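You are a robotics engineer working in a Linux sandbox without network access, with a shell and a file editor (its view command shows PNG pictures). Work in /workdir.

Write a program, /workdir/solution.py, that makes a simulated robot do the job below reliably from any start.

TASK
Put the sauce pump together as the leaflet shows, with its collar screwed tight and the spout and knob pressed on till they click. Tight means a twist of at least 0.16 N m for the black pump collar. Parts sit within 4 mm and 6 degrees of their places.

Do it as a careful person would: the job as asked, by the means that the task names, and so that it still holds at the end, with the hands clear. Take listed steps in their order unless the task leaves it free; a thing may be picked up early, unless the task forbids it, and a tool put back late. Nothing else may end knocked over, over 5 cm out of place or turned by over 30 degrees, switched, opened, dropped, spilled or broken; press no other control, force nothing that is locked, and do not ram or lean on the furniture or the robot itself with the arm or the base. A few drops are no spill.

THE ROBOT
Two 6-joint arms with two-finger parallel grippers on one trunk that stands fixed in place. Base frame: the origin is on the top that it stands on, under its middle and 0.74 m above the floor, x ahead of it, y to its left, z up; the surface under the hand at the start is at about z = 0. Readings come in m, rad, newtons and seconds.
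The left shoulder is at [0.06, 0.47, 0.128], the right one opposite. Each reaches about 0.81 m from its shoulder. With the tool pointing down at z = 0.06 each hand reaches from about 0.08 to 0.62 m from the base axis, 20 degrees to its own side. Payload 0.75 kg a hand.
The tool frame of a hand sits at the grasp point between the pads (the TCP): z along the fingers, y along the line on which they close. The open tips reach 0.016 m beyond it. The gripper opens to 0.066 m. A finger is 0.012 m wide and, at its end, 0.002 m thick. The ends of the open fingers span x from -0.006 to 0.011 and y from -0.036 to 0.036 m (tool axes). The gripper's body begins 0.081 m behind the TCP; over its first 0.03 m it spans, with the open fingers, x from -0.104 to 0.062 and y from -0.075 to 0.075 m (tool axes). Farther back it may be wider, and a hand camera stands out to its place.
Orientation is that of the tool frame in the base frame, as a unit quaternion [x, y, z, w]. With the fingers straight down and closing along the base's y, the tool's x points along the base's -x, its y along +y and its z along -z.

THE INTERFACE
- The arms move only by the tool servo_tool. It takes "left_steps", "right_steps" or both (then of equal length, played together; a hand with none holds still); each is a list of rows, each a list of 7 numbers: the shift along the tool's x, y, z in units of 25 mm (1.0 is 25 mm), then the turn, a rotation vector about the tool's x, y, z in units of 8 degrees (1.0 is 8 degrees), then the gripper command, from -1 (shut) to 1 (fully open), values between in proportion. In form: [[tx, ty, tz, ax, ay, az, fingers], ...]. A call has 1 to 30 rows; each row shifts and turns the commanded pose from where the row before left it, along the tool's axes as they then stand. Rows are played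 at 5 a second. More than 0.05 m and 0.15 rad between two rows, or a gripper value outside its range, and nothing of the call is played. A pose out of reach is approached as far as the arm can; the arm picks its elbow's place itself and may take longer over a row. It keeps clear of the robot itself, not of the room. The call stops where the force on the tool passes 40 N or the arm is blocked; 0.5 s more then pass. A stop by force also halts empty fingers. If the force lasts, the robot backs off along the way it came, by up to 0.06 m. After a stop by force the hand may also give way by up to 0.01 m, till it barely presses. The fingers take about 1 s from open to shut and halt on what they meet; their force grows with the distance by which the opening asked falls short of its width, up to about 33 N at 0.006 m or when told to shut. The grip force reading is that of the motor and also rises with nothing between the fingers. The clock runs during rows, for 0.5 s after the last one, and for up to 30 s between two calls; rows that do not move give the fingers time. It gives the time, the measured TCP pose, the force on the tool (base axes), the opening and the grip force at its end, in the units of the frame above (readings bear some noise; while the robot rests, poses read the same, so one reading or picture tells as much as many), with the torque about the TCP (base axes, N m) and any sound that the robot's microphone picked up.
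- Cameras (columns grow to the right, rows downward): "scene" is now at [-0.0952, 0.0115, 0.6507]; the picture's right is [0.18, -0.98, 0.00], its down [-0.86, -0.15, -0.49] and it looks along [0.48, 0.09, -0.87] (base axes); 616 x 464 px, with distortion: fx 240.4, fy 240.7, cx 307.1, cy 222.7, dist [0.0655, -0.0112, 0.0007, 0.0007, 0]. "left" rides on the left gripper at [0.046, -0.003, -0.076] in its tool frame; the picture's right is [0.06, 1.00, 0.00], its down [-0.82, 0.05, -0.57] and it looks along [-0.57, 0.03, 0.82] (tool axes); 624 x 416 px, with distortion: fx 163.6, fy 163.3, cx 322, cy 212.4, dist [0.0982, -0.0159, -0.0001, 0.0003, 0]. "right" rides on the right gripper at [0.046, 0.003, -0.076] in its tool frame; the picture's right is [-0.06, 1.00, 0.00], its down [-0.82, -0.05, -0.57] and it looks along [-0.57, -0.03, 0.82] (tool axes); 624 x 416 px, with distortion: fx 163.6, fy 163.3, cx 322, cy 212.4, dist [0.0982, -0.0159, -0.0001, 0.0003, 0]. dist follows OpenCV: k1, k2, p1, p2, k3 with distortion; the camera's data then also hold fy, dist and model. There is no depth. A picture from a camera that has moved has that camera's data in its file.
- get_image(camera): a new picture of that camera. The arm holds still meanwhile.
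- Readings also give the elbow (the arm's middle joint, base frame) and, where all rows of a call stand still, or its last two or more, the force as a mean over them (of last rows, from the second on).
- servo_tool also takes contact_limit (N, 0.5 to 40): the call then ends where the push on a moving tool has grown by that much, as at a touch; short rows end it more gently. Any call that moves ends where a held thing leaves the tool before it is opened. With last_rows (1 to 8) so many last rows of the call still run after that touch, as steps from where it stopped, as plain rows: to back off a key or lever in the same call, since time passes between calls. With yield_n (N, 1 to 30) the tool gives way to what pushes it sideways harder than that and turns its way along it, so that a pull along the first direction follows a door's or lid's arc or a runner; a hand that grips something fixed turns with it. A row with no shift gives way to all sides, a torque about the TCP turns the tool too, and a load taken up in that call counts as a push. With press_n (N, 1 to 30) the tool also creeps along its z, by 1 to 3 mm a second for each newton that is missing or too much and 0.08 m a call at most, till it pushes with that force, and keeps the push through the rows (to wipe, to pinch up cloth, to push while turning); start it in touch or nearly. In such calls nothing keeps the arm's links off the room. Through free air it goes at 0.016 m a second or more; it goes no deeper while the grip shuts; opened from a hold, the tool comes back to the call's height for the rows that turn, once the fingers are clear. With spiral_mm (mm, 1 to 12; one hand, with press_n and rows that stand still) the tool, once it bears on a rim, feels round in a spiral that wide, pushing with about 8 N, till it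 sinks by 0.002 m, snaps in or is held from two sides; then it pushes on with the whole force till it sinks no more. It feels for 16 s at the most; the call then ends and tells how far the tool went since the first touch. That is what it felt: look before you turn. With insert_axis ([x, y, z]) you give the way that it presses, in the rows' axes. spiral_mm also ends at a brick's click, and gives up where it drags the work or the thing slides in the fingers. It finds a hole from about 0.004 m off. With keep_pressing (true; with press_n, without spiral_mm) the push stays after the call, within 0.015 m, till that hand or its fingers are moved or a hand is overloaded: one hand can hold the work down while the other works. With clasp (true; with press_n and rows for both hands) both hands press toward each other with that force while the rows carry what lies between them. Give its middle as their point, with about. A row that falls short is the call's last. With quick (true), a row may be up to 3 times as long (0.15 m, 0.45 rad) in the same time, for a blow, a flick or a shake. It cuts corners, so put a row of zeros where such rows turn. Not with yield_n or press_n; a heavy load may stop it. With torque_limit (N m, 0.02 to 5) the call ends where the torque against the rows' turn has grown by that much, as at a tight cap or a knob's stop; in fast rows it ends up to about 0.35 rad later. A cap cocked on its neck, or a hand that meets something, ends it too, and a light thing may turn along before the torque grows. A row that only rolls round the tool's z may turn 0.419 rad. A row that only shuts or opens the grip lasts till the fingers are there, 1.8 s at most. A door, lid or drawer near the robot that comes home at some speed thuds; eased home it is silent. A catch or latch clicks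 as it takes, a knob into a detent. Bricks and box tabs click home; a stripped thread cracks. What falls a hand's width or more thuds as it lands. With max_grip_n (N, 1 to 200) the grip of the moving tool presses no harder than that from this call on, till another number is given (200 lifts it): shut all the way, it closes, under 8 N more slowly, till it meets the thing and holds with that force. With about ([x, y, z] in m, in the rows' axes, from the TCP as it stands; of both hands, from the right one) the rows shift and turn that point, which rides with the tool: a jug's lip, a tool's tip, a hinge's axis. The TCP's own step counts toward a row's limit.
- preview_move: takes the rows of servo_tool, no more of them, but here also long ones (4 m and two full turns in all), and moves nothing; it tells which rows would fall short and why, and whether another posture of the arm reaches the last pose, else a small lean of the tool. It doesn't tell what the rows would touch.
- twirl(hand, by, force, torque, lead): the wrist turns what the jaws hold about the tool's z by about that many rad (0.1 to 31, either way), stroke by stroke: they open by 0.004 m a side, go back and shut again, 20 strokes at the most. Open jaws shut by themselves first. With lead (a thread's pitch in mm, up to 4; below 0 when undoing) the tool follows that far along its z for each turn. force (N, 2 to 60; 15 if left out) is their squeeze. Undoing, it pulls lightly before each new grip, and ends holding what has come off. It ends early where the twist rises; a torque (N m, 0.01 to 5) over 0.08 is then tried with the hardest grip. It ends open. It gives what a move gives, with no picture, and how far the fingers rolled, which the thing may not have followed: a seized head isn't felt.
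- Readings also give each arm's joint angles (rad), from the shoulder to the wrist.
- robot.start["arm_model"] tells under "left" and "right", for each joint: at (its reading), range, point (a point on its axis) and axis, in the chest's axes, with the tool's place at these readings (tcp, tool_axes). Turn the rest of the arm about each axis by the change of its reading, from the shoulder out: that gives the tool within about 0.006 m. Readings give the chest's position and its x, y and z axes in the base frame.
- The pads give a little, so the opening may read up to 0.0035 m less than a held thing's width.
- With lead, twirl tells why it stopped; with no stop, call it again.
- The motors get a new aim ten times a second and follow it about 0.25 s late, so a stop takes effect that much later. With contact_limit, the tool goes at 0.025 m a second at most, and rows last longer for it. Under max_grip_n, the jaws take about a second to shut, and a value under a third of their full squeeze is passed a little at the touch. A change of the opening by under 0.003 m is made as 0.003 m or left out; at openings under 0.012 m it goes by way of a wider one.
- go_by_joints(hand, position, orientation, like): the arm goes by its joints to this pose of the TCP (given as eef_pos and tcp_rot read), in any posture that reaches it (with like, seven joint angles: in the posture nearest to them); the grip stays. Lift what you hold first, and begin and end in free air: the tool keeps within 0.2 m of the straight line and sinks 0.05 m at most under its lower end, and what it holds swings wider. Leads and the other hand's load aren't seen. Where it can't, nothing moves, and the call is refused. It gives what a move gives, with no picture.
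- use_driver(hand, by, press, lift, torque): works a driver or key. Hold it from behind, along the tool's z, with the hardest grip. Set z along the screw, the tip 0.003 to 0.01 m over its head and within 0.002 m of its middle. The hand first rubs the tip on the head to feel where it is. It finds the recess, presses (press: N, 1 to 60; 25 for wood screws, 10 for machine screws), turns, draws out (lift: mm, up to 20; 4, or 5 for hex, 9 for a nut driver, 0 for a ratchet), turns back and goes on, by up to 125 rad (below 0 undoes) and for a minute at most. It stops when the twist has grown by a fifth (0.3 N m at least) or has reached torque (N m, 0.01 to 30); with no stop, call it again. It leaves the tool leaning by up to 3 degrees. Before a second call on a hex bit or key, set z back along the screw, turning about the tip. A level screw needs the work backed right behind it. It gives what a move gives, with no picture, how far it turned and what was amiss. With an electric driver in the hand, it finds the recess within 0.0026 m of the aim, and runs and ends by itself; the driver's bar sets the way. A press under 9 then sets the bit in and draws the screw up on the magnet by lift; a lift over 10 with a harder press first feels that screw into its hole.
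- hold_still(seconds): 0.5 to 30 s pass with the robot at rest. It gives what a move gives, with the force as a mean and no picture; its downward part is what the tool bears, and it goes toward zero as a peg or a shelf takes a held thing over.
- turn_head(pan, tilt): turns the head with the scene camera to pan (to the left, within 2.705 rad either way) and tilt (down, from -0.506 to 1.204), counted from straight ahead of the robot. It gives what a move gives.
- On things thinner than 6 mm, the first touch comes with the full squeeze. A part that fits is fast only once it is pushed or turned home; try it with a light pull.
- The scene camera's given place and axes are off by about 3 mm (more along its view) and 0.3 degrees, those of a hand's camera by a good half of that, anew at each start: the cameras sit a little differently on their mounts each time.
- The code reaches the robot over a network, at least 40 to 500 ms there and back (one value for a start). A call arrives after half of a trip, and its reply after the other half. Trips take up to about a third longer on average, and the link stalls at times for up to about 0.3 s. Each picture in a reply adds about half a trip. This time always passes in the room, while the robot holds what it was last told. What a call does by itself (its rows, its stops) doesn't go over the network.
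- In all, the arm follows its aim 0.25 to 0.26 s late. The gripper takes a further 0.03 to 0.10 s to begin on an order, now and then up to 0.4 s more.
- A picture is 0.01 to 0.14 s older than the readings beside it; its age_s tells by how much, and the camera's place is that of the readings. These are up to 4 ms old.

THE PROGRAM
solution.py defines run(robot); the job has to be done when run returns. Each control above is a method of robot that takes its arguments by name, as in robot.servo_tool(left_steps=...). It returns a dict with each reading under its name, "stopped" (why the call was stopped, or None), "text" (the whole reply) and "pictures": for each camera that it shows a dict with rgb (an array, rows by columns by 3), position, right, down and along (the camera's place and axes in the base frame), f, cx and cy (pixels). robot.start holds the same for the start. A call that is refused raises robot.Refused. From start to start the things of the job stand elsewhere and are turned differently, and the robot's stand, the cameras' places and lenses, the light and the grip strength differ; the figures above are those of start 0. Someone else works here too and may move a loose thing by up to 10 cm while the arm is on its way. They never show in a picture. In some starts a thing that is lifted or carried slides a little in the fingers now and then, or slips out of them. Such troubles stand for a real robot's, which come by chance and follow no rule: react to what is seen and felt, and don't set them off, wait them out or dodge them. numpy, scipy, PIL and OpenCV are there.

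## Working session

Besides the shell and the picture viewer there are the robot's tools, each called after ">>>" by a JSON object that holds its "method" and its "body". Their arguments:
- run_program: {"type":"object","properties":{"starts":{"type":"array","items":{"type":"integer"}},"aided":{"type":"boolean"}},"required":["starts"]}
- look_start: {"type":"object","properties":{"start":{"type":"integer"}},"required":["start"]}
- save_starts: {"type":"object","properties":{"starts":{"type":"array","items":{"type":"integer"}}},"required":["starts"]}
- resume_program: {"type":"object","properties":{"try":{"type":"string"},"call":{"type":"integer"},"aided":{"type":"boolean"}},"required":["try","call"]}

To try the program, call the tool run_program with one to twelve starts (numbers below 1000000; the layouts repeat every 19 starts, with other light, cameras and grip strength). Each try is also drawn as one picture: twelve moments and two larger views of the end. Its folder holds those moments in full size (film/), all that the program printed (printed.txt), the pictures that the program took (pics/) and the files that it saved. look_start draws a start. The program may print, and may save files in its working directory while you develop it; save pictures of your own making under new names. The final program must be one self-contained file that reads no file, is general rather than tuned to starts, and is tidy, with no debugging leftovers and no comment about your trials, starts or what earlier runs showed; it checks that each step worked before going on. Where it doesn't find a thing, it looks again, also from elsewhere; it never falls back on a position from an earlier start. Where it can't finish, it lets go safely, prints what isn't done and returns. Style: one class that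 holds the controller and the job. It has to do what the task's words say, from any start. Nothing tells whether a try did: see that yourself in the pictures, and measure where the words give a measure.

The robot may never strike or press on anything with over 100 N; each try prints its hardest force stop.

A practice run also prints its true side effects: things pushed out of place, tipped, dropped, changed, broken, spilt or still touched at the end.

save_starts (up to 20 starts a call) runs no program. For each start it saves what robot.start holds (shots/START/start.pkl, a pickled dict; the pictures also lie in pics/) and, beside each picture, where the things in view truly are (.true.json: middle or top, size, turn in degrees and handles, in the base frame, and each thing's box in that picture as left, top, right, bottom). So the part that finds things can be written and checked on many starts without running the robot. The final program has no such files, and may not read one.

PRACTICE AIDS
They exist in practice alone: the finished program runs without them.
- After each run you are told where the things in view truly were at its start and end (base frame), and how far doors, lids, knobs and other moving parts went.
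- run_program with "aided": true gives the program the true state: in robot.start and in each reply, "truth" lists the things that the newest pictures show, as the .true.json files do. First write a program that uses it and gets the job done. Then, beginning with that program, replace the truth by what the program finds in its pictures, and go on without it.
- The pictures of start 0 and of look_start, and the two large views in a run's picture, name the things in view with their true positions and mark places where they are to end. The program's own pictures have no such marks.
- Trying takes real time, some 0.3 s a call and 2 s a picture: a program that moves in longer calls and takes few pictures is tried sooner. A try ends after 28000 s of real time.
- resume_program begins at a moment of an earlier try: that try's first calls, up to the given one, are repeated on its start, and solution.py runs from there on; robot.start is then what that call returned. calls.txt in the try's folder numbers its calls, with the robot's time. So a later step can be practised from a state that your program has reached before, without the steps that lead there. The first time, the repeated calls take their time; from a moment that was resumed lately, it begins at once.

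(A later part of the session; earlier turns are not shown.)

```bash
cd /workdir && cat src/a_base.py src/c_job.py src/d_filter.py
```

```text
"""Assemble the sauce pump: body into the well, then lid, plunger, collar, spout and knob.

The parts are found by fitting edge models to the pictures. One Kalman filter holds the places of
the parts and the errors of the arms and cameras, so that every picture also calibrates the arms.
Lengths are in metres, but the tables of shapes are in millimetres. Poses are 4 x 4 matrices.
"""
from functools import lru_cache
from itertools import product
from types import SimpleNamespace as Bag

import cv2
import numpy as np
from scipy.spatial.transform import Rotation

MM = 0.001
DEG = np.pi / 180
UP = np.array([0.0, 0.0, 1.0])

# ---------------------------------------------------------------------------------------- poses


def frame(place=(0, 0, 0), axes=None):
    pose = np.eye(4)
    pose[:3, 3] = place
    if axes is not None:
        pose[:3, :3] = axes
    return pose


def turn(axis, angle):
    """Rotation matrix about the x (0), y (1) or z (2) axis."""
    matrix = np.eye(3)
    a, b = (axis + 1) % 3, (axis + 2) % 3
    matrix[a, a] = matrix[b, b] = np.cos(angle)
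    matrix[b, a] = np.sin(angle)
    matrix[a, b] = -matrix[b, a]
    return matrix


def twist(six):
    return frame(six[:3], cv2.Rodrigues(np.array(six[3:], float))[0])


def untwist(pose):
    return np.r_[pose[:3, 3], Rotation.from_matrix(pose[:3, :3]).as_rotvec()]


def inverse(pose):
    return frame(-pose[:3, 3] @ pose[:3, :3], pose[:3, :3].T)


def mapped(pose, points):
    return points @ pose[:3, :3].T + pose[:3, 3]


def shifted(pose, by):
    return frame(pose[:3, 3] + by, pose[:3, :3])


def between(a, b, share):
    step = untwist(inverse(a) @ b)
    return a @ twist(step * share)


def adjoint(pose):
    """Maps a small motion in the pose's own axes to one about the base frame's origin."""
    axes = pose[:3, :3]
    return np.block([[axes, np.cross(pose[:3, 3], axes.T).T], [np.zeros((3, 3)), axes]])


def yaw_of(pose):
    return np.arctan2(pose[1, 0] - pose[0, 1], pose[0, 0] + pose[1, 1])


def lean_of(pose):
    return np.arccos(np.clip(pose[2, 2], -1, 1))


def pointing(heading, tilt):
    """Tool axes: fingers down but tilted toward the heading, the camera looking that way too."""
    return turn(2, heading) @ turn(1, np.pi - tilt)


def spread(shift, angle):
    """Standard deviations of a pose, from millimetres and degrees (one value or three of each)."""
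    return np.r_[np.broadcast_to(shift, 3) * MM, np.broadcast_to(angle, 3) * DEG]


# ----------------------------------------------------------------------------------------- arms

SIDE = {"left": 1, "right": -1}
OTHER = {"left": "right", "right": "left"}
SHOULDER = {hand: np.array([0.06, 0.47 * side, 0.128]) for hand, side in SIDE.items()}
UPPER_ARM, FOREARM, HAND = np.array([0.06, 0.0, 0.3]), 0.3, 0.2
LOWEST = np.array([-2.2, -1.6, 0.42, -2.6, 0.25, -2.98])
HIGHEST = np.array([2.2, 1.15, 2.95, 2.6, 2.12, 2.98])
FULL_OPENING = 0.066


def chain(hand, joints):
    """The tool's pose, a point on each joint's axis, and these axes."""
    side, shoulder = SIDE[hand], SHOULDER[hand]
    waist = turn(2, -side * joints[0])
    elbow = shoulder + waist @ turn(1, joints[1]) @ UPPER_ARM
    forearm = waist @ turn(1, joints[1] + joints[2] - np.pi / 2)
    wrist = elbow + FOREARM * forearm[:, 0]
    rolled = forearm @ turn(0, -side * joints[3])
    axes = rolled @ turn(1, joints[4] + np.pi / 2) @ turn(2, -side * joints[5])
    return (frame(wrist + HAND * axes[:, 2], axes),
            np.array([shoulder, shoulder, elbow, wrist, wrist, wrist]),
            np.array([-side * UP, waist[:, 1], waist[:, 1], -side * forearm[:, 0], rolled[:, 1],
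                      -side * axes[:, 2]]))


def solve(hand, pose, slack=0.0):
    """Joint angles for a tool pose (elbow up, wrist bent down), or None where it is out of range."""
    side, upper = SIDE[hand], np.linalg.norm(UPPER_ARM)
    wrist = pose[:3, 3] - HAND * pose[:3, 2] - SHOULDER[hand]
    span = np.linalg.norm(wrist)
    if not 0.05 < span < upper + FOREARM:
        return None
    heading, crank = np.arctan2(wrist[1], wrist[0]), np.arctan2(UPPER_ARM[0], UPPER_ARM[2])
    shoulder = (np.arccos(wrist[2] / span) - crank
                - np.arccos((upper ** 2 + span ** 2 - FOREARM ** 2) / (2 * upper * span)))
    elbow = crank + np.arccos((span ** 2 - upper ** 2 - FOREARM ** 2) / (2 * upper * FOREARM))
    rest = ((turn(2, heading) @ turn(1, shoulder + elbow - np.pi / 2)).T
            @ pose[:3, :3] @ turn(1, -np.pi / 2))
    joints = np.array([-side * heading, shoulder, elbow, -side * np.arctan2(rest[1, 0], -rest[2, 0]),
                       np.arccos(np.clip(rest[0, 0], -1, 1)), -side * np.arctan2(rest[0, 1], rest[0, 2])])
    give = slack * np.array([1, 1, 3, 3, 2, 1])
    return joints if np.all(joints > LOWEST - give) and np.all(joints < HIGHEST + give) else None


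def weight_torques(hand, joints, load):
    """The torque that gravity puts on each joint, with a load (kg) in the fingers."""
    tool, points, axes = chain(hand, joints)
    shoulder, elbow, wrist = points[1:4]
    masses = np.array([0.8, 0.32, 0.41, 0.12, 0.6 + load])
    centres = np.array([shoulder + 0.7 * (elbow - shoulder), elbow + 0.35 * (wrist - elbow),
                        elbow + 0.8 * (wrist - elbow), wrist + 0.05 * tool[:3, 2],
                        wrist + (0.069 + 0.22 * load) / masses[4] * tool[:3, 2]])
    arms = centres[None] - points[:, None]
    moments = arms[..., 0] * axes[:, 1:2] - arms[..., 1] * axes[:, :1]
    return 9.81 * (moments * np.triu(np.ones((6, 5)), -1)) @ masses


def servo_offset(hand, joints, load, ways):
    """How far each motor's aim must lie from its joint, against sag and friction, moving these ways."""
    torques = weight_torques(hand, joints, load)
    sag = torques * [0, 0.0028, 0.0023, 0.011, 0.006, 0]
    friction = np.abs(torques) * [0, 0.0014, 0.001, 0, 0, 0] + [0.0007, 0.004, 0.004, 0.0028, 0.0038, 0.0018]
    return ways * friction - sag


# ------------------------------------------------------------------------------------------ job

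PAD, FINGERTIP = np.array([2, 0, 10]) * MM, np.array([6, 0, 16.5]) * MM
FINGER_ROOM = 0.021


def hold(width, x, z, lean=0, room=21):
    """A round stretch of a part that the pads can take, with the fingers opened by room beyond its width."""
    return Bag(width=width * MM, opening=(width + room) * MM, place=np.array([x, 0, z]) * MM, axes=turn(1, lean * DEG))


def part(mass, holds, tilt, base, seat, gates, lift=30, veer=np.zeros_like):
    """A part, in millimetres and degrees, but kilograms for its mass.

    It is best taken at the first of its holds, with the tool at this tilt; the others serve where it lies awkwardly.
    veer gives the cost of the tool's heading. It is clear of its first place when raised by lift. It belongs at seat
    in the frame of base, and gates are the heights above the seat at which it enters or passes over something.
    """
    return Bag(mass=mass, holds=holds, tilt=tilt * DEG, veer=veer, lift=lift * MM,
               base=base, seat=frame(np.array(seat) * MM), gates=np.array(gates) * MM)


def crosswise(heading):
    """Taken crosswise, a long part does not swing, and the camera sees past it."""
    return np.cos(heading) ** 2 + 0.5 * min(np.cos(heading), 0) ** 2


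def lengthwise(heading):
    """The fingers must shut beside the spout's tube, or they turn it."""
    return 3 * min(np.tan(heading) ** 4, 1)


PARTS = {
    "body": part(0.1, [hold(29.6, BARREL_X, 95), hold(29.6, BARREL_X, 55, room=14), hold(14.2, RISER_X, 75, room=14)],
                 15, "well", (0, 0, 12), (85, 16), veer=crosswise),
    "lid": part(0.1, [hold(43, BARREL_X, 21)], 15, "body", (0, 0, 76), (39, 30, 7), veer=crosswise),
    "plunger": part(0.03, [hold(11, 0, 122), hold(11, 0, 105, room=11), hold(11, 0, 88, room=11),
                           hold(22.4, 0, 69, room=11)],
                    25, "body", (BARREL_X, 0, 14), (100,), lift=45),
    "collar": part(0.02, [hold(40, 0, 12), hold(40, 0, 8)], 20, "body", (BARREL_X, 0, 108), (50, 33, 6)),
    "spout": part(0.03, [hold(18, 0, 15), hold(18, 0, 6), *(hold(9.6, x, 22.4, 90, 11) for x in (24, 38, 52))],
                  20, "body", (RISER_X, 0, 102), (11,), veer=lengthwise),
    "knob": part(0.02, [hold(39, 0, 21), hold(39, 0, 18.5)], 25, "plunger", (0, 0, 133), (11,)),
}
# The parts that snap on, and how high their tops are.
SNAPPING = {"spout": 0.030, "knob": 0.028}
STEPS = ("survey", "body", "lid", "plunger", "collar", "tightening", "spout", "knob")
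THINGS = ("well", "holder", "leaflet", *PARTS)
SOUGHT = ("well", "holder", "knob", "collar", "lid", "body", "leaflet", "plunger", "spout")
# Things that look much the same from both ends.
TWO_FACED = ("holder", "lid", "body")
STOWED = {"plunger": frame((-0.030, 0, 0.006)), "spout": frame((0.020, 0, 0.034), turn(1, -DEG))}
EYES = {camera: camera + " eye" for camera in (*SIDE, "scene")}
PAST_EYES = [f"past eye {count}" for count in range(6)]

# What is unknown of an arm: its stand, its joints' offsets, their flex under load, and the rest (wobble).
ARM_ERRORS = np.r_[spread(3.5, 0.4), np.array([1.2, 1.2, 1.5, 2.8, 2.8, 2.5]) * DEG,
                   0, 0.005, 0.01, 0.03, 0.03, 0, spread(0.5, 0.15)]
SLIDE = spread((3, 0.5, 4), (3, 8, 6))
SWINGS = np.array([0, 17, -17, 34, -34, 51, -51]) * DEG
NUDGE = spread((8, 8, 0), (0, 0, 6))
PLAY = {"well": spread((0.7, 0.7, 0), (0, 0, 0.4)), "body": spread((0.7, 0.7, 0.2), 0.4)}
SETTLE, TUMBLE = spread((8, 8, 1.5), (2.5, 2.5, 8)), spread(8, 12)
MISFIT, TIPPING = spread((2, 2, 4), (3, 3, 9)), spread(3, (8, 8, 2))
STANDOFF, HOVER = 0.055, 0.02
HEADINGS, TILTS = np.arange(0, 360, 15) * DEG, np.arange(-180, 180, 7.5) * DEG
AWKWARD = 1.0
THREAD_LENGTH, THREAD_LEAD, STROKE_STEP = 0.008, 0.0025 / (2 * np.pi), 3 * DEG
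TIGHT = 0.4
WORKTOP = (0.15, 0.0, 0.56)
# Where a hand looks round from (x, y to its own side, z, heading and tilt in degrees).
LOOKOUTS = [(0.2, 0.25, 0.3, -20, 0), (0.28, 0.16, 0.29, -100, 15), (0.3, 0.1, 0.28, -50, -5)]
GAZES = [(0.0, 1.02), (0.0, 0.75), (1.2, 1.1), (-1.2, 1.1), (2.6, 1.1), (-2.6, 1.1)]
# How well a thing must match a picture: not to be missed, to be learnt from, to be found, to be likely,
# and to be sought no more.
AMISS, SURE, FOUND, LIKELY, CERTAIN = 0.44, 0.5, 0.54, 0.66, 0.7
ATTEMPTS = 10


def grasp_of(hold, heading, tilt):
    """The tool's pose in a part's frame."""
    return frame(hold.place, hold.axes @ pointing(heading, tilt)) @ frame(-PAD)


def hold_of(name, grasp):
    """The hold of a part that a grasp takes."""
    pads = mapped(grasp, PAD)
    return min(PARTS[name].holds, key=lambda hold: np.linalg.norm(hold.place - pads))


@lru_cache(None)
def grasps_of(name):
    """The grasps in which nothing but the pads meets a part. Those that are alike share a key."""
    grasps = []
    for (index, hold), heading, tilt in product(enumerate(PARTS[name].holds), HEADINGS, TILTS):
        grasp = grasp_of(hold, heading, tilt)
        balls = np.vstack([hand_balls(grasp, opening) for opening in (hold.opening, hold.width + 0.004)])
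        if np.all(clearance(SHAPES[name], balls[:, :3]) > balls[:, 3] - 0.0005):
            grasps.append(Bag(pose=grasp, opening=hold.opening, balls=balls, style=grasp_cost(name, grasp),
                              key=(index, heading * SHAPES[name].period, tilt)))
    return grasps


def off_table(grasp, pose):
    """A grasp of a part at this pose, drawn back a little where the fingertips would touch the table."""
    depth = (grasp.balls @ np.r_[pose[2, :3], -1]).min() + pose[2, 3]
    return grasp if depth > 0 else Bag(**{**vars(grasp), "pose": grasp.pose @ frame(max(depth, -0.003) * UP)})


def grasp_cost(name, grasp):
    """How far a grasp is from the one that suits a part best."""
    spec = PARTS[name]
    heading, tilt = np.arctan2(-grasp[0, 1], grasp[1, 1]), np.arctan2(-grasp[2, 0], -grasp[2, 2])
    aside = np.linalg.norm(hold_of(name, grasp).place - spec.holds[0].place)
    return spec.veer(heading) + 3 * (tilt - spec.tilt) ** 2 + 150 * aside


class Trouble(Exception):
    """A step did not go as it should."""


class PumpFitter:
    """Estimates where things are, plans and plays the arms' moves, and does the job."""

    def __init__(self, robot):
        self.robot = robot
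        self.random = np.random.default_rng(0)
        self.readings, self.joints, self.wishes, self.aims, self.astray = {}, {}, {}, {}, set(SIDE)
        self.grips, self.holds = dict.fromkeys(SIDE, FULL_OPENING), {}
        self.ways = {hand: np.zeros(6) for hand in SIDE}
        self.trims = {hand: np.zeros(6) for hand in SIDE}
        self.slots, size = {}, 0
        for name in (*SIDE, *EYES.values(), *THINGS, *PAST_EYES):
            self.slots[name] = slice(size, size + (24 if name in SIDE else 6))
            size = self.slots[name].stop
        self.state, self.cov = np.zeros(size), np.zeros((size, size))
        self.parents, self.anchors = {}, dict.fromkeys(THINGS, frame(-UP))
        self.merits = {name: float(name in STOWED) for name in SOUGHT}
        self.album, self.traces, self.blunders = [], {}, {name: [] for name in (*SIDE, *THINGS)}
        self.step, self.attempts, self.done, self.clicked = None, dict.fromkeys(STEPS, 0), set(), set()
        for name, anchor in STOWED.items():
            self.put(name, "holder", anchor, spread(0.7, (0.6, 0.6, 2)))
        self.note(robot.start)
        for camera in EYES:
            view = picture(camera, robot.start["pictures"][camera])
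            if camera in SIDE:
                self.cov[self.slots[camera], self.slots[camera]] = np.diag(ARM_ERRORS ** 2)
                self.put(view.eye, camera, inverse(self.read_pose(camera)) @ view.read, spread((1.3, 1.3, 2.5), 0.2))
                # The open fingers in its picture tell how the camera sits on the hand.
                self.accept(self.fitted(view, [camera], self.cov))
            else:
                self.put(view.eye, None, view.read, spread((2.5, 2.5, 4), 0.3))

    # ----------------------------------------------------------------------------------- filter

    def read_pose(self, hand):
        return frame(self.readings[hand + "_eef_pos"], Rotation.from_quat(self.readings[hand + "_tcp_rot"]).as_matrix())

    def note(self, reply):
        """Takes in the readings of a reply."""
        self.readings.update(reply)
        self.listen(reply)
        for hand in SIDE:
            self.follow(hand, self.read_pose(hand))
        for hand in SIDE:
            name = self.held(hand)
            if name and self.readings[hand + "_gripper_width"] < 0.6 * self.holds[hand].width:
                self.lose(name)
                self.lose_aim(hand)
                raise Trouble(f"the {name} has slipped out of the fingers")
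        return reply

    def listen(self, reply):
        if self.step in SNAPPING and any(sound in str(reply.get("heard")) for sound in ("snap", "click")):
            self.clicked.add(self.step)
        return reply

    def follow(self, hand, pose):
        """Sets a hand's joints from its pose as read; what was learnt of its wobble fades as it moves."""
        joints = np.delete(self.readings[hand + "_joint angles"], 2)
        for _ in range(3):
            tool, points, axes = chain(hand, joints)
            rates = adjoint(inverse(tool)) @ np.r_[np.cross(points, axes).T, axes.T]
            miss = untwist(inverse(tool) @ pose)
            joints = joints + np.linalg.solve(rates.T @ rates + 1e-6 * np.eye(6), rates.T @ miss)
        keep = np.exp(-2 * np.linalg.norm(joints - self.joints.get(hand, joints)))
        wobble = slice(self.slots[hand].stop - 6, self.slots[hand].stop)
        self.state[wobble] *= keep
        self.cov[wobble] *= keep
        self.cov[:, wobble] *= keep
        self.cov[wobble, wobble] += np.diag((1 - keep ** 2) * ARM_ERRORS[-6:] ** 2)
        self.joints[hand] = joints

    def held(self, hand):
        return next((name for name in PARTS if self.parents.get(name) == hand), None)

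    def load(self, hand):
        return PARTS[self.held(hand)].mass if self.held(hand) else 0.0

    def known(self):
        return [name for name in THINGS if self.root(name) in self.parents]

    def root(self, name):
        """The outermost thing that a thing sits in or on, or the thing itself."""
        return self.root(self.parents[name]) if self.parents.get(name) in THINGS else name

    def family(self, root):
        """A thing and all that sits in or on it."""
        return [root] + [name for child in THINGS if self.parents.get(child) == root for name in self.family(child)]

    def true_tool(self, hand, joints, state=None):
        """Where the tool truly is at these joint readings, and how that follows from the arm's errors."""
        stand, offsets, flex, wobble = (self.state if state is None else state)[self.slots[hand]].reshape(4, 6)
        torques = weight_torques(hand, joints, self.load(hand))
        tool, points, axes = chain(hand, joints + offsets + flex * torques)
        shoulder = frame(SHOULDER[hand])
        tool = shoulder @ twist(stand) @ inverse(shoulder) @ tool @ twist(wobble)
        columns = np.r_[np.cross(points, axes).T, axes.T]
        return tool, np.c_[adjoint(shoulder), columns, columns * torques, adjoint(tool)]

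    def joints_for(self, hand, tool, slack=0.0):
        """The joint readings at which the tool truly has this pose, or None where it is out of reach."""
        stand, offsets, flex, wobble = self.state[self.slots[hand]].reshape(4, 6)
        shoulder = frame(SHOULDER[hand])
        joints = solve(hand, shoulder @ inverse(shoulder @ twist(stand)) @ tool @ inverse(twist(wobble)), slack)
        return None if joints is None else joints - offsets - flex * weight_torques(hand, joints, self.load(hand))

    def located(self, name, state=None):
        """The pose of a hand, camera or thing, and how its small motions follow from the state's."""
        state = self.state if state is None else state
        if name is None:
            return np.eye(4), np.zeros((6, len(state)))
        pose, rates = self.located(self.parents.get(name), state)
        if name in SIDE:
            pose, rates[:, self.slots[name]] = self.true_tool(name, self.joints[name], state)
        else:
            pose = pose @ self.anchors[name] @ twist(state[self.slots[name]])
            rates[:, self.slots[name]] = adjoint(pose)
        return pose, rates

    def pose(self, name, within=None):
        return inverse(self.located(within)[0]) @ self.located(name)[0]

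    def put(self, name, parent, anchor, doubt):
        """Starts a fresh estimate of a thing, in its parent's frame (None is the table)."""
        slot = self.slots[name]
        self.parents[name], self.anchors[name] = parent, anchor
        self.state[slot] = self.cov[slot] = self.cov[:, slot] = 0
        self.cov[slot, slot] = np.diag(doubt ** 2)

    def snapshot(self):
        return self.parents.copy(), self.anchors.copy(), self.state.copy(), self.cov.copy()

    def restore(self, snapshot):
        self.parents, self.anchors, self.state, self.cov = (item.copy() for item in snapshot)

    def attach(self, name, parent):
        """From now on the thing moves with this parent."""
        (pose, rates), (base, base_rates) = self.located(name), self.located(parent)
        change = np.eye(len(self.state))
        change[self.slots[name]] = adjoint(inverse(pose)) @ (rates - base_rates)
        self.cov = change @ self.cov @ change.T
        self.parents[name], self.anchors[name] = parent, inverse(base) @ pose
        self.state[self.slots[name]] = 0

    def ground(self, name):
        """Corrects the pose of a thing that seems to be sunk in the table."""
        for _ in range(3):
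            pose, rates = self.located(name)
            point = min(mapped(pose, SHAPES[name].skin), key=lambda point: point[2])
            rise = np.r_[UP, np.cross(point, UP)] @ rates
            self.state -= self.cov @ rise * min(point[2], 0) / (rise @ self.cov @ rise + (0.1 * MM) ** 2)

    def doubt(self, name):
        """Has a thing sought anew, beginning round its last place."""
        self.traces[name], self.merits[name] = self.pose(name), 0.0

    def lose(self, name):
        self.doubt(name)
        self.done.discard(name)
        del self.parents[name]

    def blunder(self, name):
        """Notes that a hand's work has failed at its pose, or that a thing was not found at its pose."""
        self.blunders[name].append(self.pose(name))

    def blundered(self, name, pose, within):
        """How often that has happened within so many centimetres, or tens of degrees, of a pose."""
        poses = np.array([pose, *self.blunders[name]])
        keys = pose_keys(SHAPES[name], poses[:, :3, :3], poses[:, :3, 3])
        return (np.linalg.norm(keys[1:] - keys[0], axis=1) < within).sum()

    def loosened(self, name, doubt=None):
        """The covariance if a thing may have moved: about the pads if it is held, else about its foot."""
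        pose, parent = self.pose(name), self.parents[name]
        if doubt is None:
            doubt = SLIDE if parent in SIDE else MISFIT if parent else NUDGE
        pivot = self.pose(parent) @ frame(PAD) if parent in SIDE else frame(pose[:3, 3])
        effect = adjoint(inverse(pose) @ pivot) * doubt
        cov = self.cov.copy()
        cov[self.slots[name], self.slots[name]] += effect @ effect.T
        return cov
```

```bash
cd /workdir && cat src/e_vision.py
```

```text
    # ----------------------------------------------------------------------------------- vision

    def shoot(self, camera):
        view = picture(camera, self.listen(self.robot.get_image(camera=camera))["pictures"][camera])
        if camera in SIDE:
            self.follow(camera, view.read @ inverse(self.anchors[view.eye]))
            view.mask = finger_mask(view, self.pose(view.eye, camera), self.readings[camera + "_gripper_width"])
        else:
            self.anchors[view.eye] = view.read
        view.balls = np.vstack([self.balls(hand, self.joints[hand]) for hand in SIDE if hand != camera])
        return view

    def balls(self, hand, joints, opening=None):
        opening = self.readings[hand + "_gripper_width"] if opening is None else opening
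        return np.vstack([hand_balls(self.true_tool(hand, joints)[0], opening), arm_balls(hand, joints)])

    def in_sight(self, view, points, state=None, but=()):
        """Whether each point (base frame) shows in the picture, with nothing known in front of it."""
        camera = self.located(view.eye, state)[0]
        eye, local = camera[:3, 3], mapped(inverse(camera), points)
        seen = (local[:, 2] > 0.015) & (np.hypot(local[:, 0], local[:, 1]) < 1.9 * local[:, 2])
        seen &= sample(view.mask, pixels(view, local), cv2.INTER_NEAREST, COVERED) != COVERED
        for name in (*self.known(), None):
            if name not in but and seen.any():
                back = inverse(self.located(name, state)[0])
                seen[seen] = ~blocked(SHAPES[name or "stand"], mapped(back, points[seen]), mapped(back, eye))
        rays, centres = points[seen] - eye, view.balls[:, :3] - eye
        lengths = np.linalg.norm(rays, axis=1)[:, None]
        along = (rays / lengths @ centres.T).clip(0, lengths)
        aside = (centres ** 2).sum(1) - 2 * along * (rays / lengths @ centres.T) + along ** 2
        seen[seen] = (aside > view.balls[:, 3] ** 2).all(1)
        return seen

    def marks(self, view, names, state):
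        """The points on these things' edges that should show in the picture."""
        eye, count, parts = self.located(view.eye, state)[0][:3, 3], 10, []
        for index, name in enumerate(names):
            pose = self.located(name, state)[0]
            points, steps = edge_points(SHAPES[name], mapped(inverse(pose), eye), count)
            parts.append((points, steps, np.full(len(points), index), mapped(pose, points)))
        points, steps, owners, world = map(np.concatenate, zip(*parts))
        seen = self.in_sight(view, world, state)
        return Bag(names=names, points=points[seen], steps=steps[seen], owners=owners[seen],
                   edges=np.flatnonzero(seen) // count)

    def projected(self, view, marks, state):
        """Where the marks show, their normals and weights, and how they move with their things' poses."""
        camera, camera_rates = self.located(view.eye, state)
        located = [self.located(name, state) for name in marks.names]
        poses = np.array([inverse(camera) @ pose for pose, _ in located])
        axes = poses[marks.owners, :3, :3]
        local = np.einsum("nij,nj->ni", axes, marks.points) + poses[marks.owners, :3, 3]
        places = pixels(view, local)
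        slopes = np.stack([pixels(view, local + 1e-5 * axes[..., k]) - places for k in range(3)], -1) / 1e-5
        along = np.einsum("nij,nj->ni", slopes, marks.steps)
        lengths = np.linalg.norm(along, axis=1) + 1e-9
        return Bag(places=places, normals=along[:, ::-1] * [1, -1] / lengths[:, None],
                   weights=np.minimum(lengths / 4, 1), scales=view.focal[0] / np.linalg.norm(local, axis=1),
                   slopes=np.concatenate([slopes, np.cross(marks.points[:, None], slopes)], -1),
                   rates=np.array([adjoint(inverse(pose)) @ (rates - camera_rates) for pose, rates in located]))

    def guesses(self, view, marks, cov):
        """Changes of the state, as likely as cov says, that lay the marks on edges of the picture."""
        shown = self.projected(view, marks, self.state)
        values, vectors = np.linalg.eigh(cov)
        root = vectors * np.sqrt(values.clip(0))
        moves = np.einsum("nij,njk->nik", shown.slopes, (shown.rates @ root)[marks.owners])
        basis = np.linalg.eigh(np.einsum("n,nij,nik->jk", shown.weights, moves, moves, optimize=True))[1][:, :-8:-1]
        moves = (moves @ basis).astype(np.float32)
        squares = (moves ** 2).sum(1)
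        reach = np.sqrt(shown.weights @ squares ** 2 / (shown.weights @ squares + 1e-9)) + 1e-3
        if reach.max() < 1.3:
            return []
        crowd = self.random.normal(0, 1.3, (2500, len(reach))) * (reach > 0.5)
        pull = 0.004 * np.sqrt(shown.weights.sum())
        for blur in (4, 2.5, 2.5, 1.5, 1.5, 1, 1):
            if blur > 1.5 * reach.max():
                continue
            places = shown.places.astype(np.float32) + np.tensordot(crowd.astype(np.float32), moves, (1, 2))
            scores = edge_match(view, blur, places, shown.normals) @ shown.weights - pull * (crowd ** 2).sum(1)
            best = distinct(crowd * reach, scores, 1.3 * blur, 30)
            leaders, crowd = crowd[best], np.repeat(crowd[best], 30, axis=0)
            crowd += self.random.normal(size=crowd.shape) * np.minimum(0.5 * blur / reach, 0.4) * (reach > 0.5)
            crowd[::30] = leaders
        return list(leaders[:5] @ (root @ basis).T)

    def refined(self, view, names, cov, step, wide=2.0):
        """Fits the things to the picture's edges from a guessed step of the state (an iterated Kalman update)."""
        marks = self.marks(view, names, self.state + step)
        count, edges = len(names), np.unique(marks.edges, return_inverse=True)[1]
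        member = np.eye(count)[marks.owners]
        same_edge = np.eye(edges.max(initial=0) + 1)[edges]
        gain, shares, surety = np.zeros((6 * count, 6 * count)), np.zeros(count), np.zeros(count)
        pulls = np.zeros(6 * count)
        rates = np.zeros((6 * count, len(step)))
        for width in (wide, 0.65 * wide, 0.8, 0.8) if len(edges) else ():
            shown = self.projected(view, marks, self.state + step)
            rates = shown.rates.reshape(6 * count, -1)
            slopes = np.einsum("nk,ni,nij->nkj", member, shown.normals, shown.slopes).reshape(len(edges), -1)
            peaks = edge_peaks(view, shown.places, shown.normals, 2.5 * width + 1)
            prior, start = rates @ cov @ rates.T, slopes @ (rates @ step)
            bias = 0.25 ** 2 + (shown.scales * np.array([SHAPES[name].blur for name in names])[marks.owners]) ** 2
            offsets = np.zeros(len(edges))
            for _ in range(4):
                found, sure = nearest_edges(peaks, offsets, width)
                weights = shown.weights * sure / (0.7 * width) ** 2
                # The points of one edge share an error of the model, so they count as less than their sum.
                shared = same_edge.T @ (slopes * weights[:, None])
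                total = same_edge.T @ weights + same_edge.sum(0) / (same_edge.T @ bias)
                weighted = weights[:, None] * (slopes - same_edge @ (shared / total[:, None]))
                information = weighted.T @ slopes
                solved = np.linalg.solve(np.eye(6 * count) + information @ prior,
                                         np.c_[weighted.T @ (found + start), information])
                pulls, gain = solved[:, 0], solved[:, 1:]
                offsets = slopes @ (prior @ pulls) - start
            step = cov @ (rates.T @ pulls)
            shares, surety = member.T @ shown.weights, member.T @ (shown.weights * sure)
        strain = pulls @ rates @ step
        return Bag(step=step, cov=cov, rates=rates, gain=gain, score=(surety - 0.35 * shares).sum() - 0.15 * strain,
                   shares=dict(zip(names, shares)), sure=dict(zip(names, surety / (shares + 1e-9))))

    def fitted(self, view, names, cov):
        marks = self.marks(view, names, self.state)
        steps = [np.zeros_like(self.state)] + (self.guesses(view, marks, cov) if len(marks.points) > 8 else [])
        return max((self.refined(view, names, cov, step) for step in steps), key=lambda fit: fit.score)

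    def accept(self, fit):
        spill = fit.cov @ fit.rates.T
        cov = fit.cov - spill @ fit.gain @ spill.T
        self.state, self.cov = self.state + fit.step, (cov + cov.T) / 2

    def hue(self, view, name, state, unseen=0):
        """How well the picture's colours suit a thing: from -1 to 1, or unseen where they do not show."""
        pose, camera, votes = self.located(name, state)[0], self.located(view.eye, state)[0], [[], []]
        for colour, sign, points, inner in SHAPES[name].spots:
            points = mapped(pose, points)
            seen = self.in_sight(view, points, state, [name] * int(inner))
            if seen.mean() > 0.3:
                places = pixels(view, mapped(inverse(camera), points[seen]))
                votes[sign < 0].append(sign * sample(colour_map(view, colour), places).mean())
        return min(np.mean(votes[0] or unseen), min(votes[1], default=1) + 0.5)

    def judged(self, view, fit):
        """Adds to a fit, for each thing that shows enough of itself, how surely it is there (0 to 1)."""
        fit.verdicts = {name: sure + 0.3 * min(self.hue(view, name, self.state + fit.step), 0) * SHAPES[name].vivid
                        for name, sure in fit.sure.items() if fit.shares[name] > 6}
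        return fit

    def support(self, name, *fits):
        """How well these fits bear out where a thing is, with all that it carries (nan: it does not show)."""
        votes = [(fit.verdicts[kin], fit.shares[kin])
                 for fit in fits for kin in self.family(name) if kin in fit.verdicts]
        return np.average([verdict for verdict, _ in votes], weights=[share for _, share in votes]) if votes else np.nan

    def refitted(self, view, fit, name):
        """The fit, or a clearly better one in which this thing has moved, or has swung between the pads."""
        start = anchor = self.anchors[name]
        for swing in SWINGS if self.parents[name] == self.parents[view.eye] in SIDE else [0]:
            if not swing or self.support(name, fit) < CERTAIN + 0.04:
                self.anchors[name] = frame(PAD, turn(1, swing)) @ frame(-PAD) @ start
                other = self.judged(view, self.fitted(view, self.known(), self.loosened(name)))
                if (other.score > fit.score + 2 + 0.04 * sum(other.shares[kin] for kin in self.family(name))
                        and not self.support(name, other) < self.support(name, fit) + 0.03):
                    fit, anchor = other, self.anchors[name]
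        self.anchors[name] = anchor
        return fit

    def look(self, camera, *watched):
        """Takes a picture and learns from it; watched things are also sought a little way off."""
        view = self.shoot(camera)
        names, view.verdicts = self.known(), {}
        if not names:
            return view
        fit = self.judged(view, self.fitted(view, names, self.cov))
        for name in watched:
            # What has been fitted stays put, and what should be hidden must not be drawn onto other edges.
            if (name in names and name not in self.done
                    and (self.parents[name] == camera or self.support(name, fit) >= 0)):
                fit = self.refitted(view, fit, name)
        view.verdicts, view.shares = fit.verdicts, fit.shares
        trusted = [name for name in names if view.verdicts.get(name, 0) > SURE]
        for name in trusted:
            self.merits[name] = max(self.merits[name], view.verdicts[name])
        if trusted:
            self.accept(self.refined(view, trusted, fit.cov, fit.step))
        if camera not in SIDE:
            poses = {name: self.pose(name, view.eye) for name in names if view.verdicts.get(name, 1) > SURE}
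            self.album.append(Bag(read=view.read, tones=view.tones, poses=poses))
        return view

    def news(self, view, name):
        """Marks as stale what the picture shares with those that the head took before this thing was lost,
        but for the thing itself. In a copy (its rest), the edges of known things are stale too."""
        change = np.full(view.mask.shape, 99, np.float32)
        for old in self.album:
            if name in old.poses and np.allclose(old.read, view.read, atol=3e-4):
                difference = np.abs(cv2.GaussianBlur(view.tones - old.tones, (0, 0), 0.8)).mean(2)
                difference = cv2.GaussianBlur(difference, (0, 0), 1.5)
                skin = np.vstack([mapped(old.poses[kin], SHAPES[kin].skin)
                                  for kin in self.family(name) if kin in old.poses])
                cv2.fillPoly(difference, [cv2.convexHull(pixels(view, skin).round().astype(np.int32))], 99)
                change = np.minimum(change, difference)
        view.mask[cv2.dilate(change, np.ones((7, 7))) < 5] = STALE
        view.maps.clear()
        lines = np.zeros_like(view.mask)
        for known in self.known():
            marks = self.marks(view, [known], self.state)
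            ends = [pixels(view, mapped(self.pose(known, view.eye), marks.points + share * marks.steps))
                    for share in (-0.5, 0.5)]
            cv2.polylines(lines, np.stack(ends, 1).round().astype(np.int32), False, STALE, 2)
        view.rest = Bag(**{**vars(view), "mask": np.where(view.mask, view.mask, lines), "maps": {}})
        return view

    def sightings(self, view, root, rest, near):
        """Poses on the table at which a thing, resting in this way, would best explain the picture."""
        camera = self.pose(view.eye)
        eye, back = camera[:3, 3], inverse(camera).astype(np.float32)
        family = [(SHAPES[name], rest @ self.pose(name, root)) for name in self.family(root)]
        skin = np.vstack([mapped(pose, model.skin) for model, pose in family])
        foot, top, size = skin[:, 2].min(), skin[:, 2].max(), np.abs(skin[:, :2]).max()
        blur = 1.5 if size < 0.15 else 2.5
        pace = 2.3 * blur * (eye[2] + 0.03) / view.focal[0]
        spots = np.mgrid[-0.4:0.8:pace, -0.7:0.7:pace, :1].reshape(3, -1).T
        spots = spots[np.linalg.norm(spots[:, :2] - near[:2], axis=1) < near[2]]
        spots = spots[self.in_sight(view, spots + (foot + 0.01) * UP, but=self.family(root))
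                      | self.in_sight(view, spots + top * UP, but=self.family(root))]
        spots = spots[self.gap(spots + (foot + 0.02) * UP, self.family(root)) > 0.008]
        if not len(spots):
            return []
        bearings = np.arctan2(*(spots - eye).T[1::-1])
        distance = np.median(np.linalg.norm((spots - eye)[:, :2], axis=1))
        period = 2 * np.pi if len(family) > 1 or abs(rest[2, 2]) < 0.99 else SHAPES[root].period
        rows = []
        for aspect in np.arange(0, period + 1e-3, min(pace / size, 15 * DEG)):
            local_eye = turn(2, -aspect) @ [-distance, 0, eye[2]]
            cos, sin = (wave(bearings + aspect).astype(np.float32)[:, None] for wave in (np.cos, np.sin))

            def shown(points):
                x, y, z = points.T.astype(np.float32)
                world = np.stack([cos * x - sin * y, sin * x + cos * y, z + 0 * cos], -1)
                return pixels(view, mapped(back, world + spots[:, None].astype(np.float32)))

            def facing(points):
                return ~np.any([blocked(model, mapped(inverse(pose), points), mapped(inverse(pose), local_eye))
                                for model, pose in family], axis=0)

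            edges = [(mapped(pose, points), steps @ pose[:3, :3].T) for model, pose in family
                     for points, steps in [edge_points(model, mapped(inverse(pose), local_eye), 8)]]
            points, steps = map(np.vstack, zip(*edges))
            lengths = np.cumsum(np.linalg.norm(steps, axis=1) * facing(points))
            chosen = np.searchsorted(lengths, (np.arange(48) + 0.5) / 48 * lengths[-1])
            places = shown(points[chosen])
            along = shown(points[chosen] + steps[chosen]) - places
            normals = along[..., ::-1] * [1, -1] / (np.linalg.norm(along, axis=-1, keepdims=True) + 1e-6)
            scores = edge_match(view, blur, places, normals).mean(1) * blur / 1.5
            for colour, sign, points, inner in SHAPES[root].spots:
                points = mapped(rest, points)
                points = points[inner | facing(points)]
                votes = sign * sample(colour_map(view, colour), shown(points)).mean(1) if len(points) else -sign
                scores += 0.06 * (1 + SHAPES[root].vivid) * (votes - 1)
            best = np.argsort(-scores)[:40]
            rows.append(np.c_[scores[best], spots[best, :2], bearings[best] + aspect])
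        rows = np.vstack(rows)
        keys = np.c_[rows[:, 1:3] / pace, 4 * np.cos(rows[:, 3]) * (period > 0), 4 * np.sin(rows[:, 3]) * (period > 0)]
        rows = rows[distinct(keys, rows[:, 0], 1.6, 20)]
        return [(None, frame((x, y, 0), turn(2, yaw)) @ rest) for _, x, y, yaw in rows]

    def possible(self, name, pose):
        """Whether a thing could have this pose without being sunk in others or passing through their walls."""
        skin, family = mapped(pose, SHAPES[name].skin), self.family(name)
        walled = [blocked(SHAPES[other], points, points.mean(0)).mean() for other in self.known() if other not in family
                  for points in [mapped(inverse(self.pose(other)), skin)]]
        return self.gap(skin, family).min() > -0.006 and max(walled, default=0) < 0.15

    def candidates(self, view, name, places, doubt):
        """Fits a thing to the picture from each of these places (parent, anchor), and gives its merit there."""
        saved, family, model, rows = self.snapshot(), self.family(name), SHAPES[name], []
        for parent, anchor in places:
            for wide in (2.0 + 2 * (name == "leaflet"), 1.5):
                self.put(name, parent, anchor, spread(0, 0))
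                fit = self.refined(view, family, self.loosened(name, doubt), 0 * self.state, wide)
                anchor = anchor @ twist(fit.step[self.slots[name]])
            sure = sum(fit.sure[kin] * fit.shares[kin] for kin in family) / (sum(fit.shares.values()) + 2)
            hue = self.hue(view, name, self.state + fit.step, -model.vivid) if model.spots else 1
            if parent or self.possible(name, anchor):
                rows.append(Bag(merit=sure + 0.15 * (1 + model.vivid) * (hue - 1),
                                parent=parent, anchor=anchor, doubt=doubt, view=view))
        self.restore(saved)
        return sorted(rows, key=lambda row: -row.merit)

    def adopt(self, name, found):
        """Takes a candidate as the place of a thing on the table."""
        self.merits[name] = found.merit
        self.put(name, None, found.anchor, spread(0, 0))
        self.accept(self.refined(found.view, self.family(name), self.loosened(name), 0 * self.state))

    def find(self, view, name):
        """Seeks a thing on the table, round its last place and the same way round if it had one.
        If it is not found, all stays as it was."""
        trace = self.traces.get(name)
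        if trace is None:
            places = self.sightings(view, name, np.eye(4), WORKTOP)
        else:
            places = self.sightings(view, name, shifted(trace, trace[:3, 3] * [-1, -1, 0]), (*trace[:2, 3], 0.14))
            places = [place for place in places if name not in TWO_FACED or place[1][:3, 0] @ trace[:3, 0] > 0]
        for found in self.candidates(view, name, places, NUDGE)[:1]:
            if found.merit > max(FOUND, self.merits[name]):
                self.adopt(name, found)

    def turn_round(self, view, name):
        """Corrects a thing that a close picture shows to stand the other way round."""
        kept, turned = (self.candidates(view, name, [(None, self.pose(name) @ frame(axes=turn(2, yaw)))], NUDGE)
                        for yaw in (0, np.pi))
        if kept and turned and turned[0].merit > max(LIKELY, kept[0].merit + 0.06):
            self.adopt(name, turned[0])

    def rummage(self, views, name, centre):
        """Poses round a centre, any way up on whatever is there, that suit all the pictures best (a random search)."""
        model = SHAPES[name]
        grid = np.moveaxis(np.mgrid[-0.24:0.24:0.004, -0.24:0.24:0.004, 0:0.2:0.004], 0, -1) + [*centre[:2], 0]
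        solid = self.gap(grid.reshape(-1, 3), self.family(name)).reshape(grid.shape[:3]) < 0.002
        heights = np.float32((solid * grid[..., 2]).max(2).T)
        offsets = np.linalg.norm(model.skin - model.middle, axis=1)
        skin = np.float32(model.skin[distinct(model.skin, offsets, offsets.max() / 4, 40)])
        axes = np.float32(Rotation.from_quat(self.random.normal(size=(120000, 4))).as_matrix())
        axes = axes[np.arccos(axes[:, 2, 2].clip(-1, 1)) < max(map(lean_of, model.rests)) + 1]
        places = np.float32(self.random.uniform(-0.11, 0.11, (len(axes), 3)) + [*centre[:2], 0] - axes @ model.middle)
        points = skin @ axes.swapaxes(1, 2) + places[:, None]
        below = sample(heights, (points - grid[0, 0, 0])[..., :2] / 0.004, cv2.INTER_NEAREST)
        places[:, 2] += (below - points[..., 2]).max(1)
        for blur, kept in (3, 400), (2, 150), (2, 60), (1.5, 30), (1, 20), (1, 6):
            scores = np.concatenate([
                np.mean([rod_match(view.rest, self.pose(view.eye), model, *batch, blur) for view in views], axis=0)
                for batch in zip(np.array_split(axes, len(axes) // 2000), np.array_split(places, len(axes) // 2000))])
            scores += 30 * np.minimum((axes[:, 2] @ skin.T).min(1) + places[:, 2] + 0.003, 0)
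            best = np.argsort(-scores)[:6000]
            best = np.repeat(best[distinct(pose_keys(model, axes[best], places[best]), scores[best], 1, kept)], 100)
            noise = self.random.normal(size=(len(best), 6)) * spread(1.3 * blur, 4 * blur)
            noise[::100] = 0
            turned = axes[best] @ Rotation.from_rotvec(noise[:, 3:]).as_matrix()
            axes, places = np.float32(turned), np.float32(places[best] + noise[:, :3]
                                                          + (axes[best] - turned) @ model.middle)
        return [frame(place, Rotation.from_matrix(axes).as_matrix()) for place, axes in zip(places[::100], axes[::100])]

    def leads(self, views, name, near):
        """The likeliest places of a lost thing: in a place made for it, straight below or just above where it was,
        lying any way up on the table, or on or against something else."""
        model, trace, view = SHAPES[name], self.traces[name], views[-1]
        homes = [(seat.base, seat.anchor) for seat in self.seats(name)] if name in PARTS else []
        homes += [("holder", STOWED[name])] if name in STOWED else []
        groups = [([(base, anchor)], MISFIT) for base, anchor in homes if base in self.known()]
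        groups.append(([(None, shifted(trace, -fall * UP)) for fall in np.arange(-0.024, trace[2, 3], 0.012)], TUMBLE))
        for rest in model.rests:
            places = self.sightings(view, name, rest, near)
            groups += [(places, SETTLE), (places, TUMBLE)] if name in PARTS else [(places, NUDGE)]
        leads = [lead for group in groups for lead in self.candidates(view, name, *group)[:3]]
        centres = [trace[:2, 3] if near is WORKTOP else near[:2]]
        centres += [self.pose(ledge)[:2, 3] for ledge in ("holder", "well") if ledge in self.known()]
        centres = [centres[index] for index in distinct(np.array(centres), -np.arange(len(centres)), 0.04, 3)]
        return sorted(leads, key=lambda lead: -lead.merit)[:12] + [
            Bag(parent=None, anchor=pose, doubt=TUMBLE, view=view) for centre in centres if name in PARTS
            for pose in self.rummage(views, name, centre) if self.possible(name, pose)]

    def weigh(self, views, name, lead):
        """Fits a thing to several pictures, beginning at a lead, and notes how well they all bear it out."""
        saved, family = self.snapshot(), self.family(name)
        self.put(name, lead.parent, lead.anchor, spread(0, 0))
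        self.cov = self.loosened(name, lead.doubt)
        self.accept(self.refined(lead.view, family, self.cov, 0 * self.state))
        for view in views[::-1]:
            if view is not lead.view:
                self.accept(self.fitted(view, family, self.cov))
        fits = [self.judged(view, self.refined(view, family, 0 * self.cov, 0 * self.state, 1.0)) for view in views]
        shares = np.minimum([sum(fit.shares.values()) for fit in fits], 30)
        lead.pose, lead.outcome, lead.shown = self.pose(name), self.snapshot(), (shares > 12).sum()
        skin = mapped(lead.pose, SHAPES[name].skin)
        afloat = 0 if lead.parent else abs(np.minimum(self.gap(skin, family), skin[:, 2]).min())
        lead.middle = skin.mean(0)
        # Things seldom rest aslant, and what did not fall far still lies the same way up.
        trace = self.traces[name]
        same = abs(lean_of(lead.pose) - lean_of(trace)) < 15 * DEG and (trace - lead.pose)[2, 3] < 0.03
        rough = [rod_match(view.rest, self.pose(view.eye), SHAPES[name], lead.pose[None, :3, :3],
                           lead.pose[None, :3, 3], 1) for view in views]
        marks = np.nan_to_num([self.support(name, fit) for fit in fits]) + 0.15 * np.ravel(rough)
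        lead.merit = (shares @ marks / (shares.sum() + 6) - 0.06 - 0.05 * self.blundered(name, lead.pose, 1.5)
                      - 20 * max(afloat - 0.004, 0) - 0.04 * (lead.doubt is TUMBLE) + 0.04 * same)
        self.restore(saved)

    def ranked(self, views, name, leads):
        """The leads that all these pictures bear out best, without doubles."""
        for lead in leads:
            self.weigh(views, name, lead)
        poses = np.array([lead.pose for lead in leads])
        keys = pose_keys(SHAPES[name], poses[:, :3, :3], poses[:, :3, 3])
        return [leads[index] for index in distinct(keys, np.array([lead.merit for lead in leads]), 1, 6)]

    def gap(self, points, but=()):
        """How far each point lies from the things (all but these) and from the robot's stand."""
        return np.min([clearance(SHAPES[name or "stand"], mapped(inverse(self.pose(name)), points))
                       for name in (*self.known(), None) if name is None or name not in but], axis=0)
```

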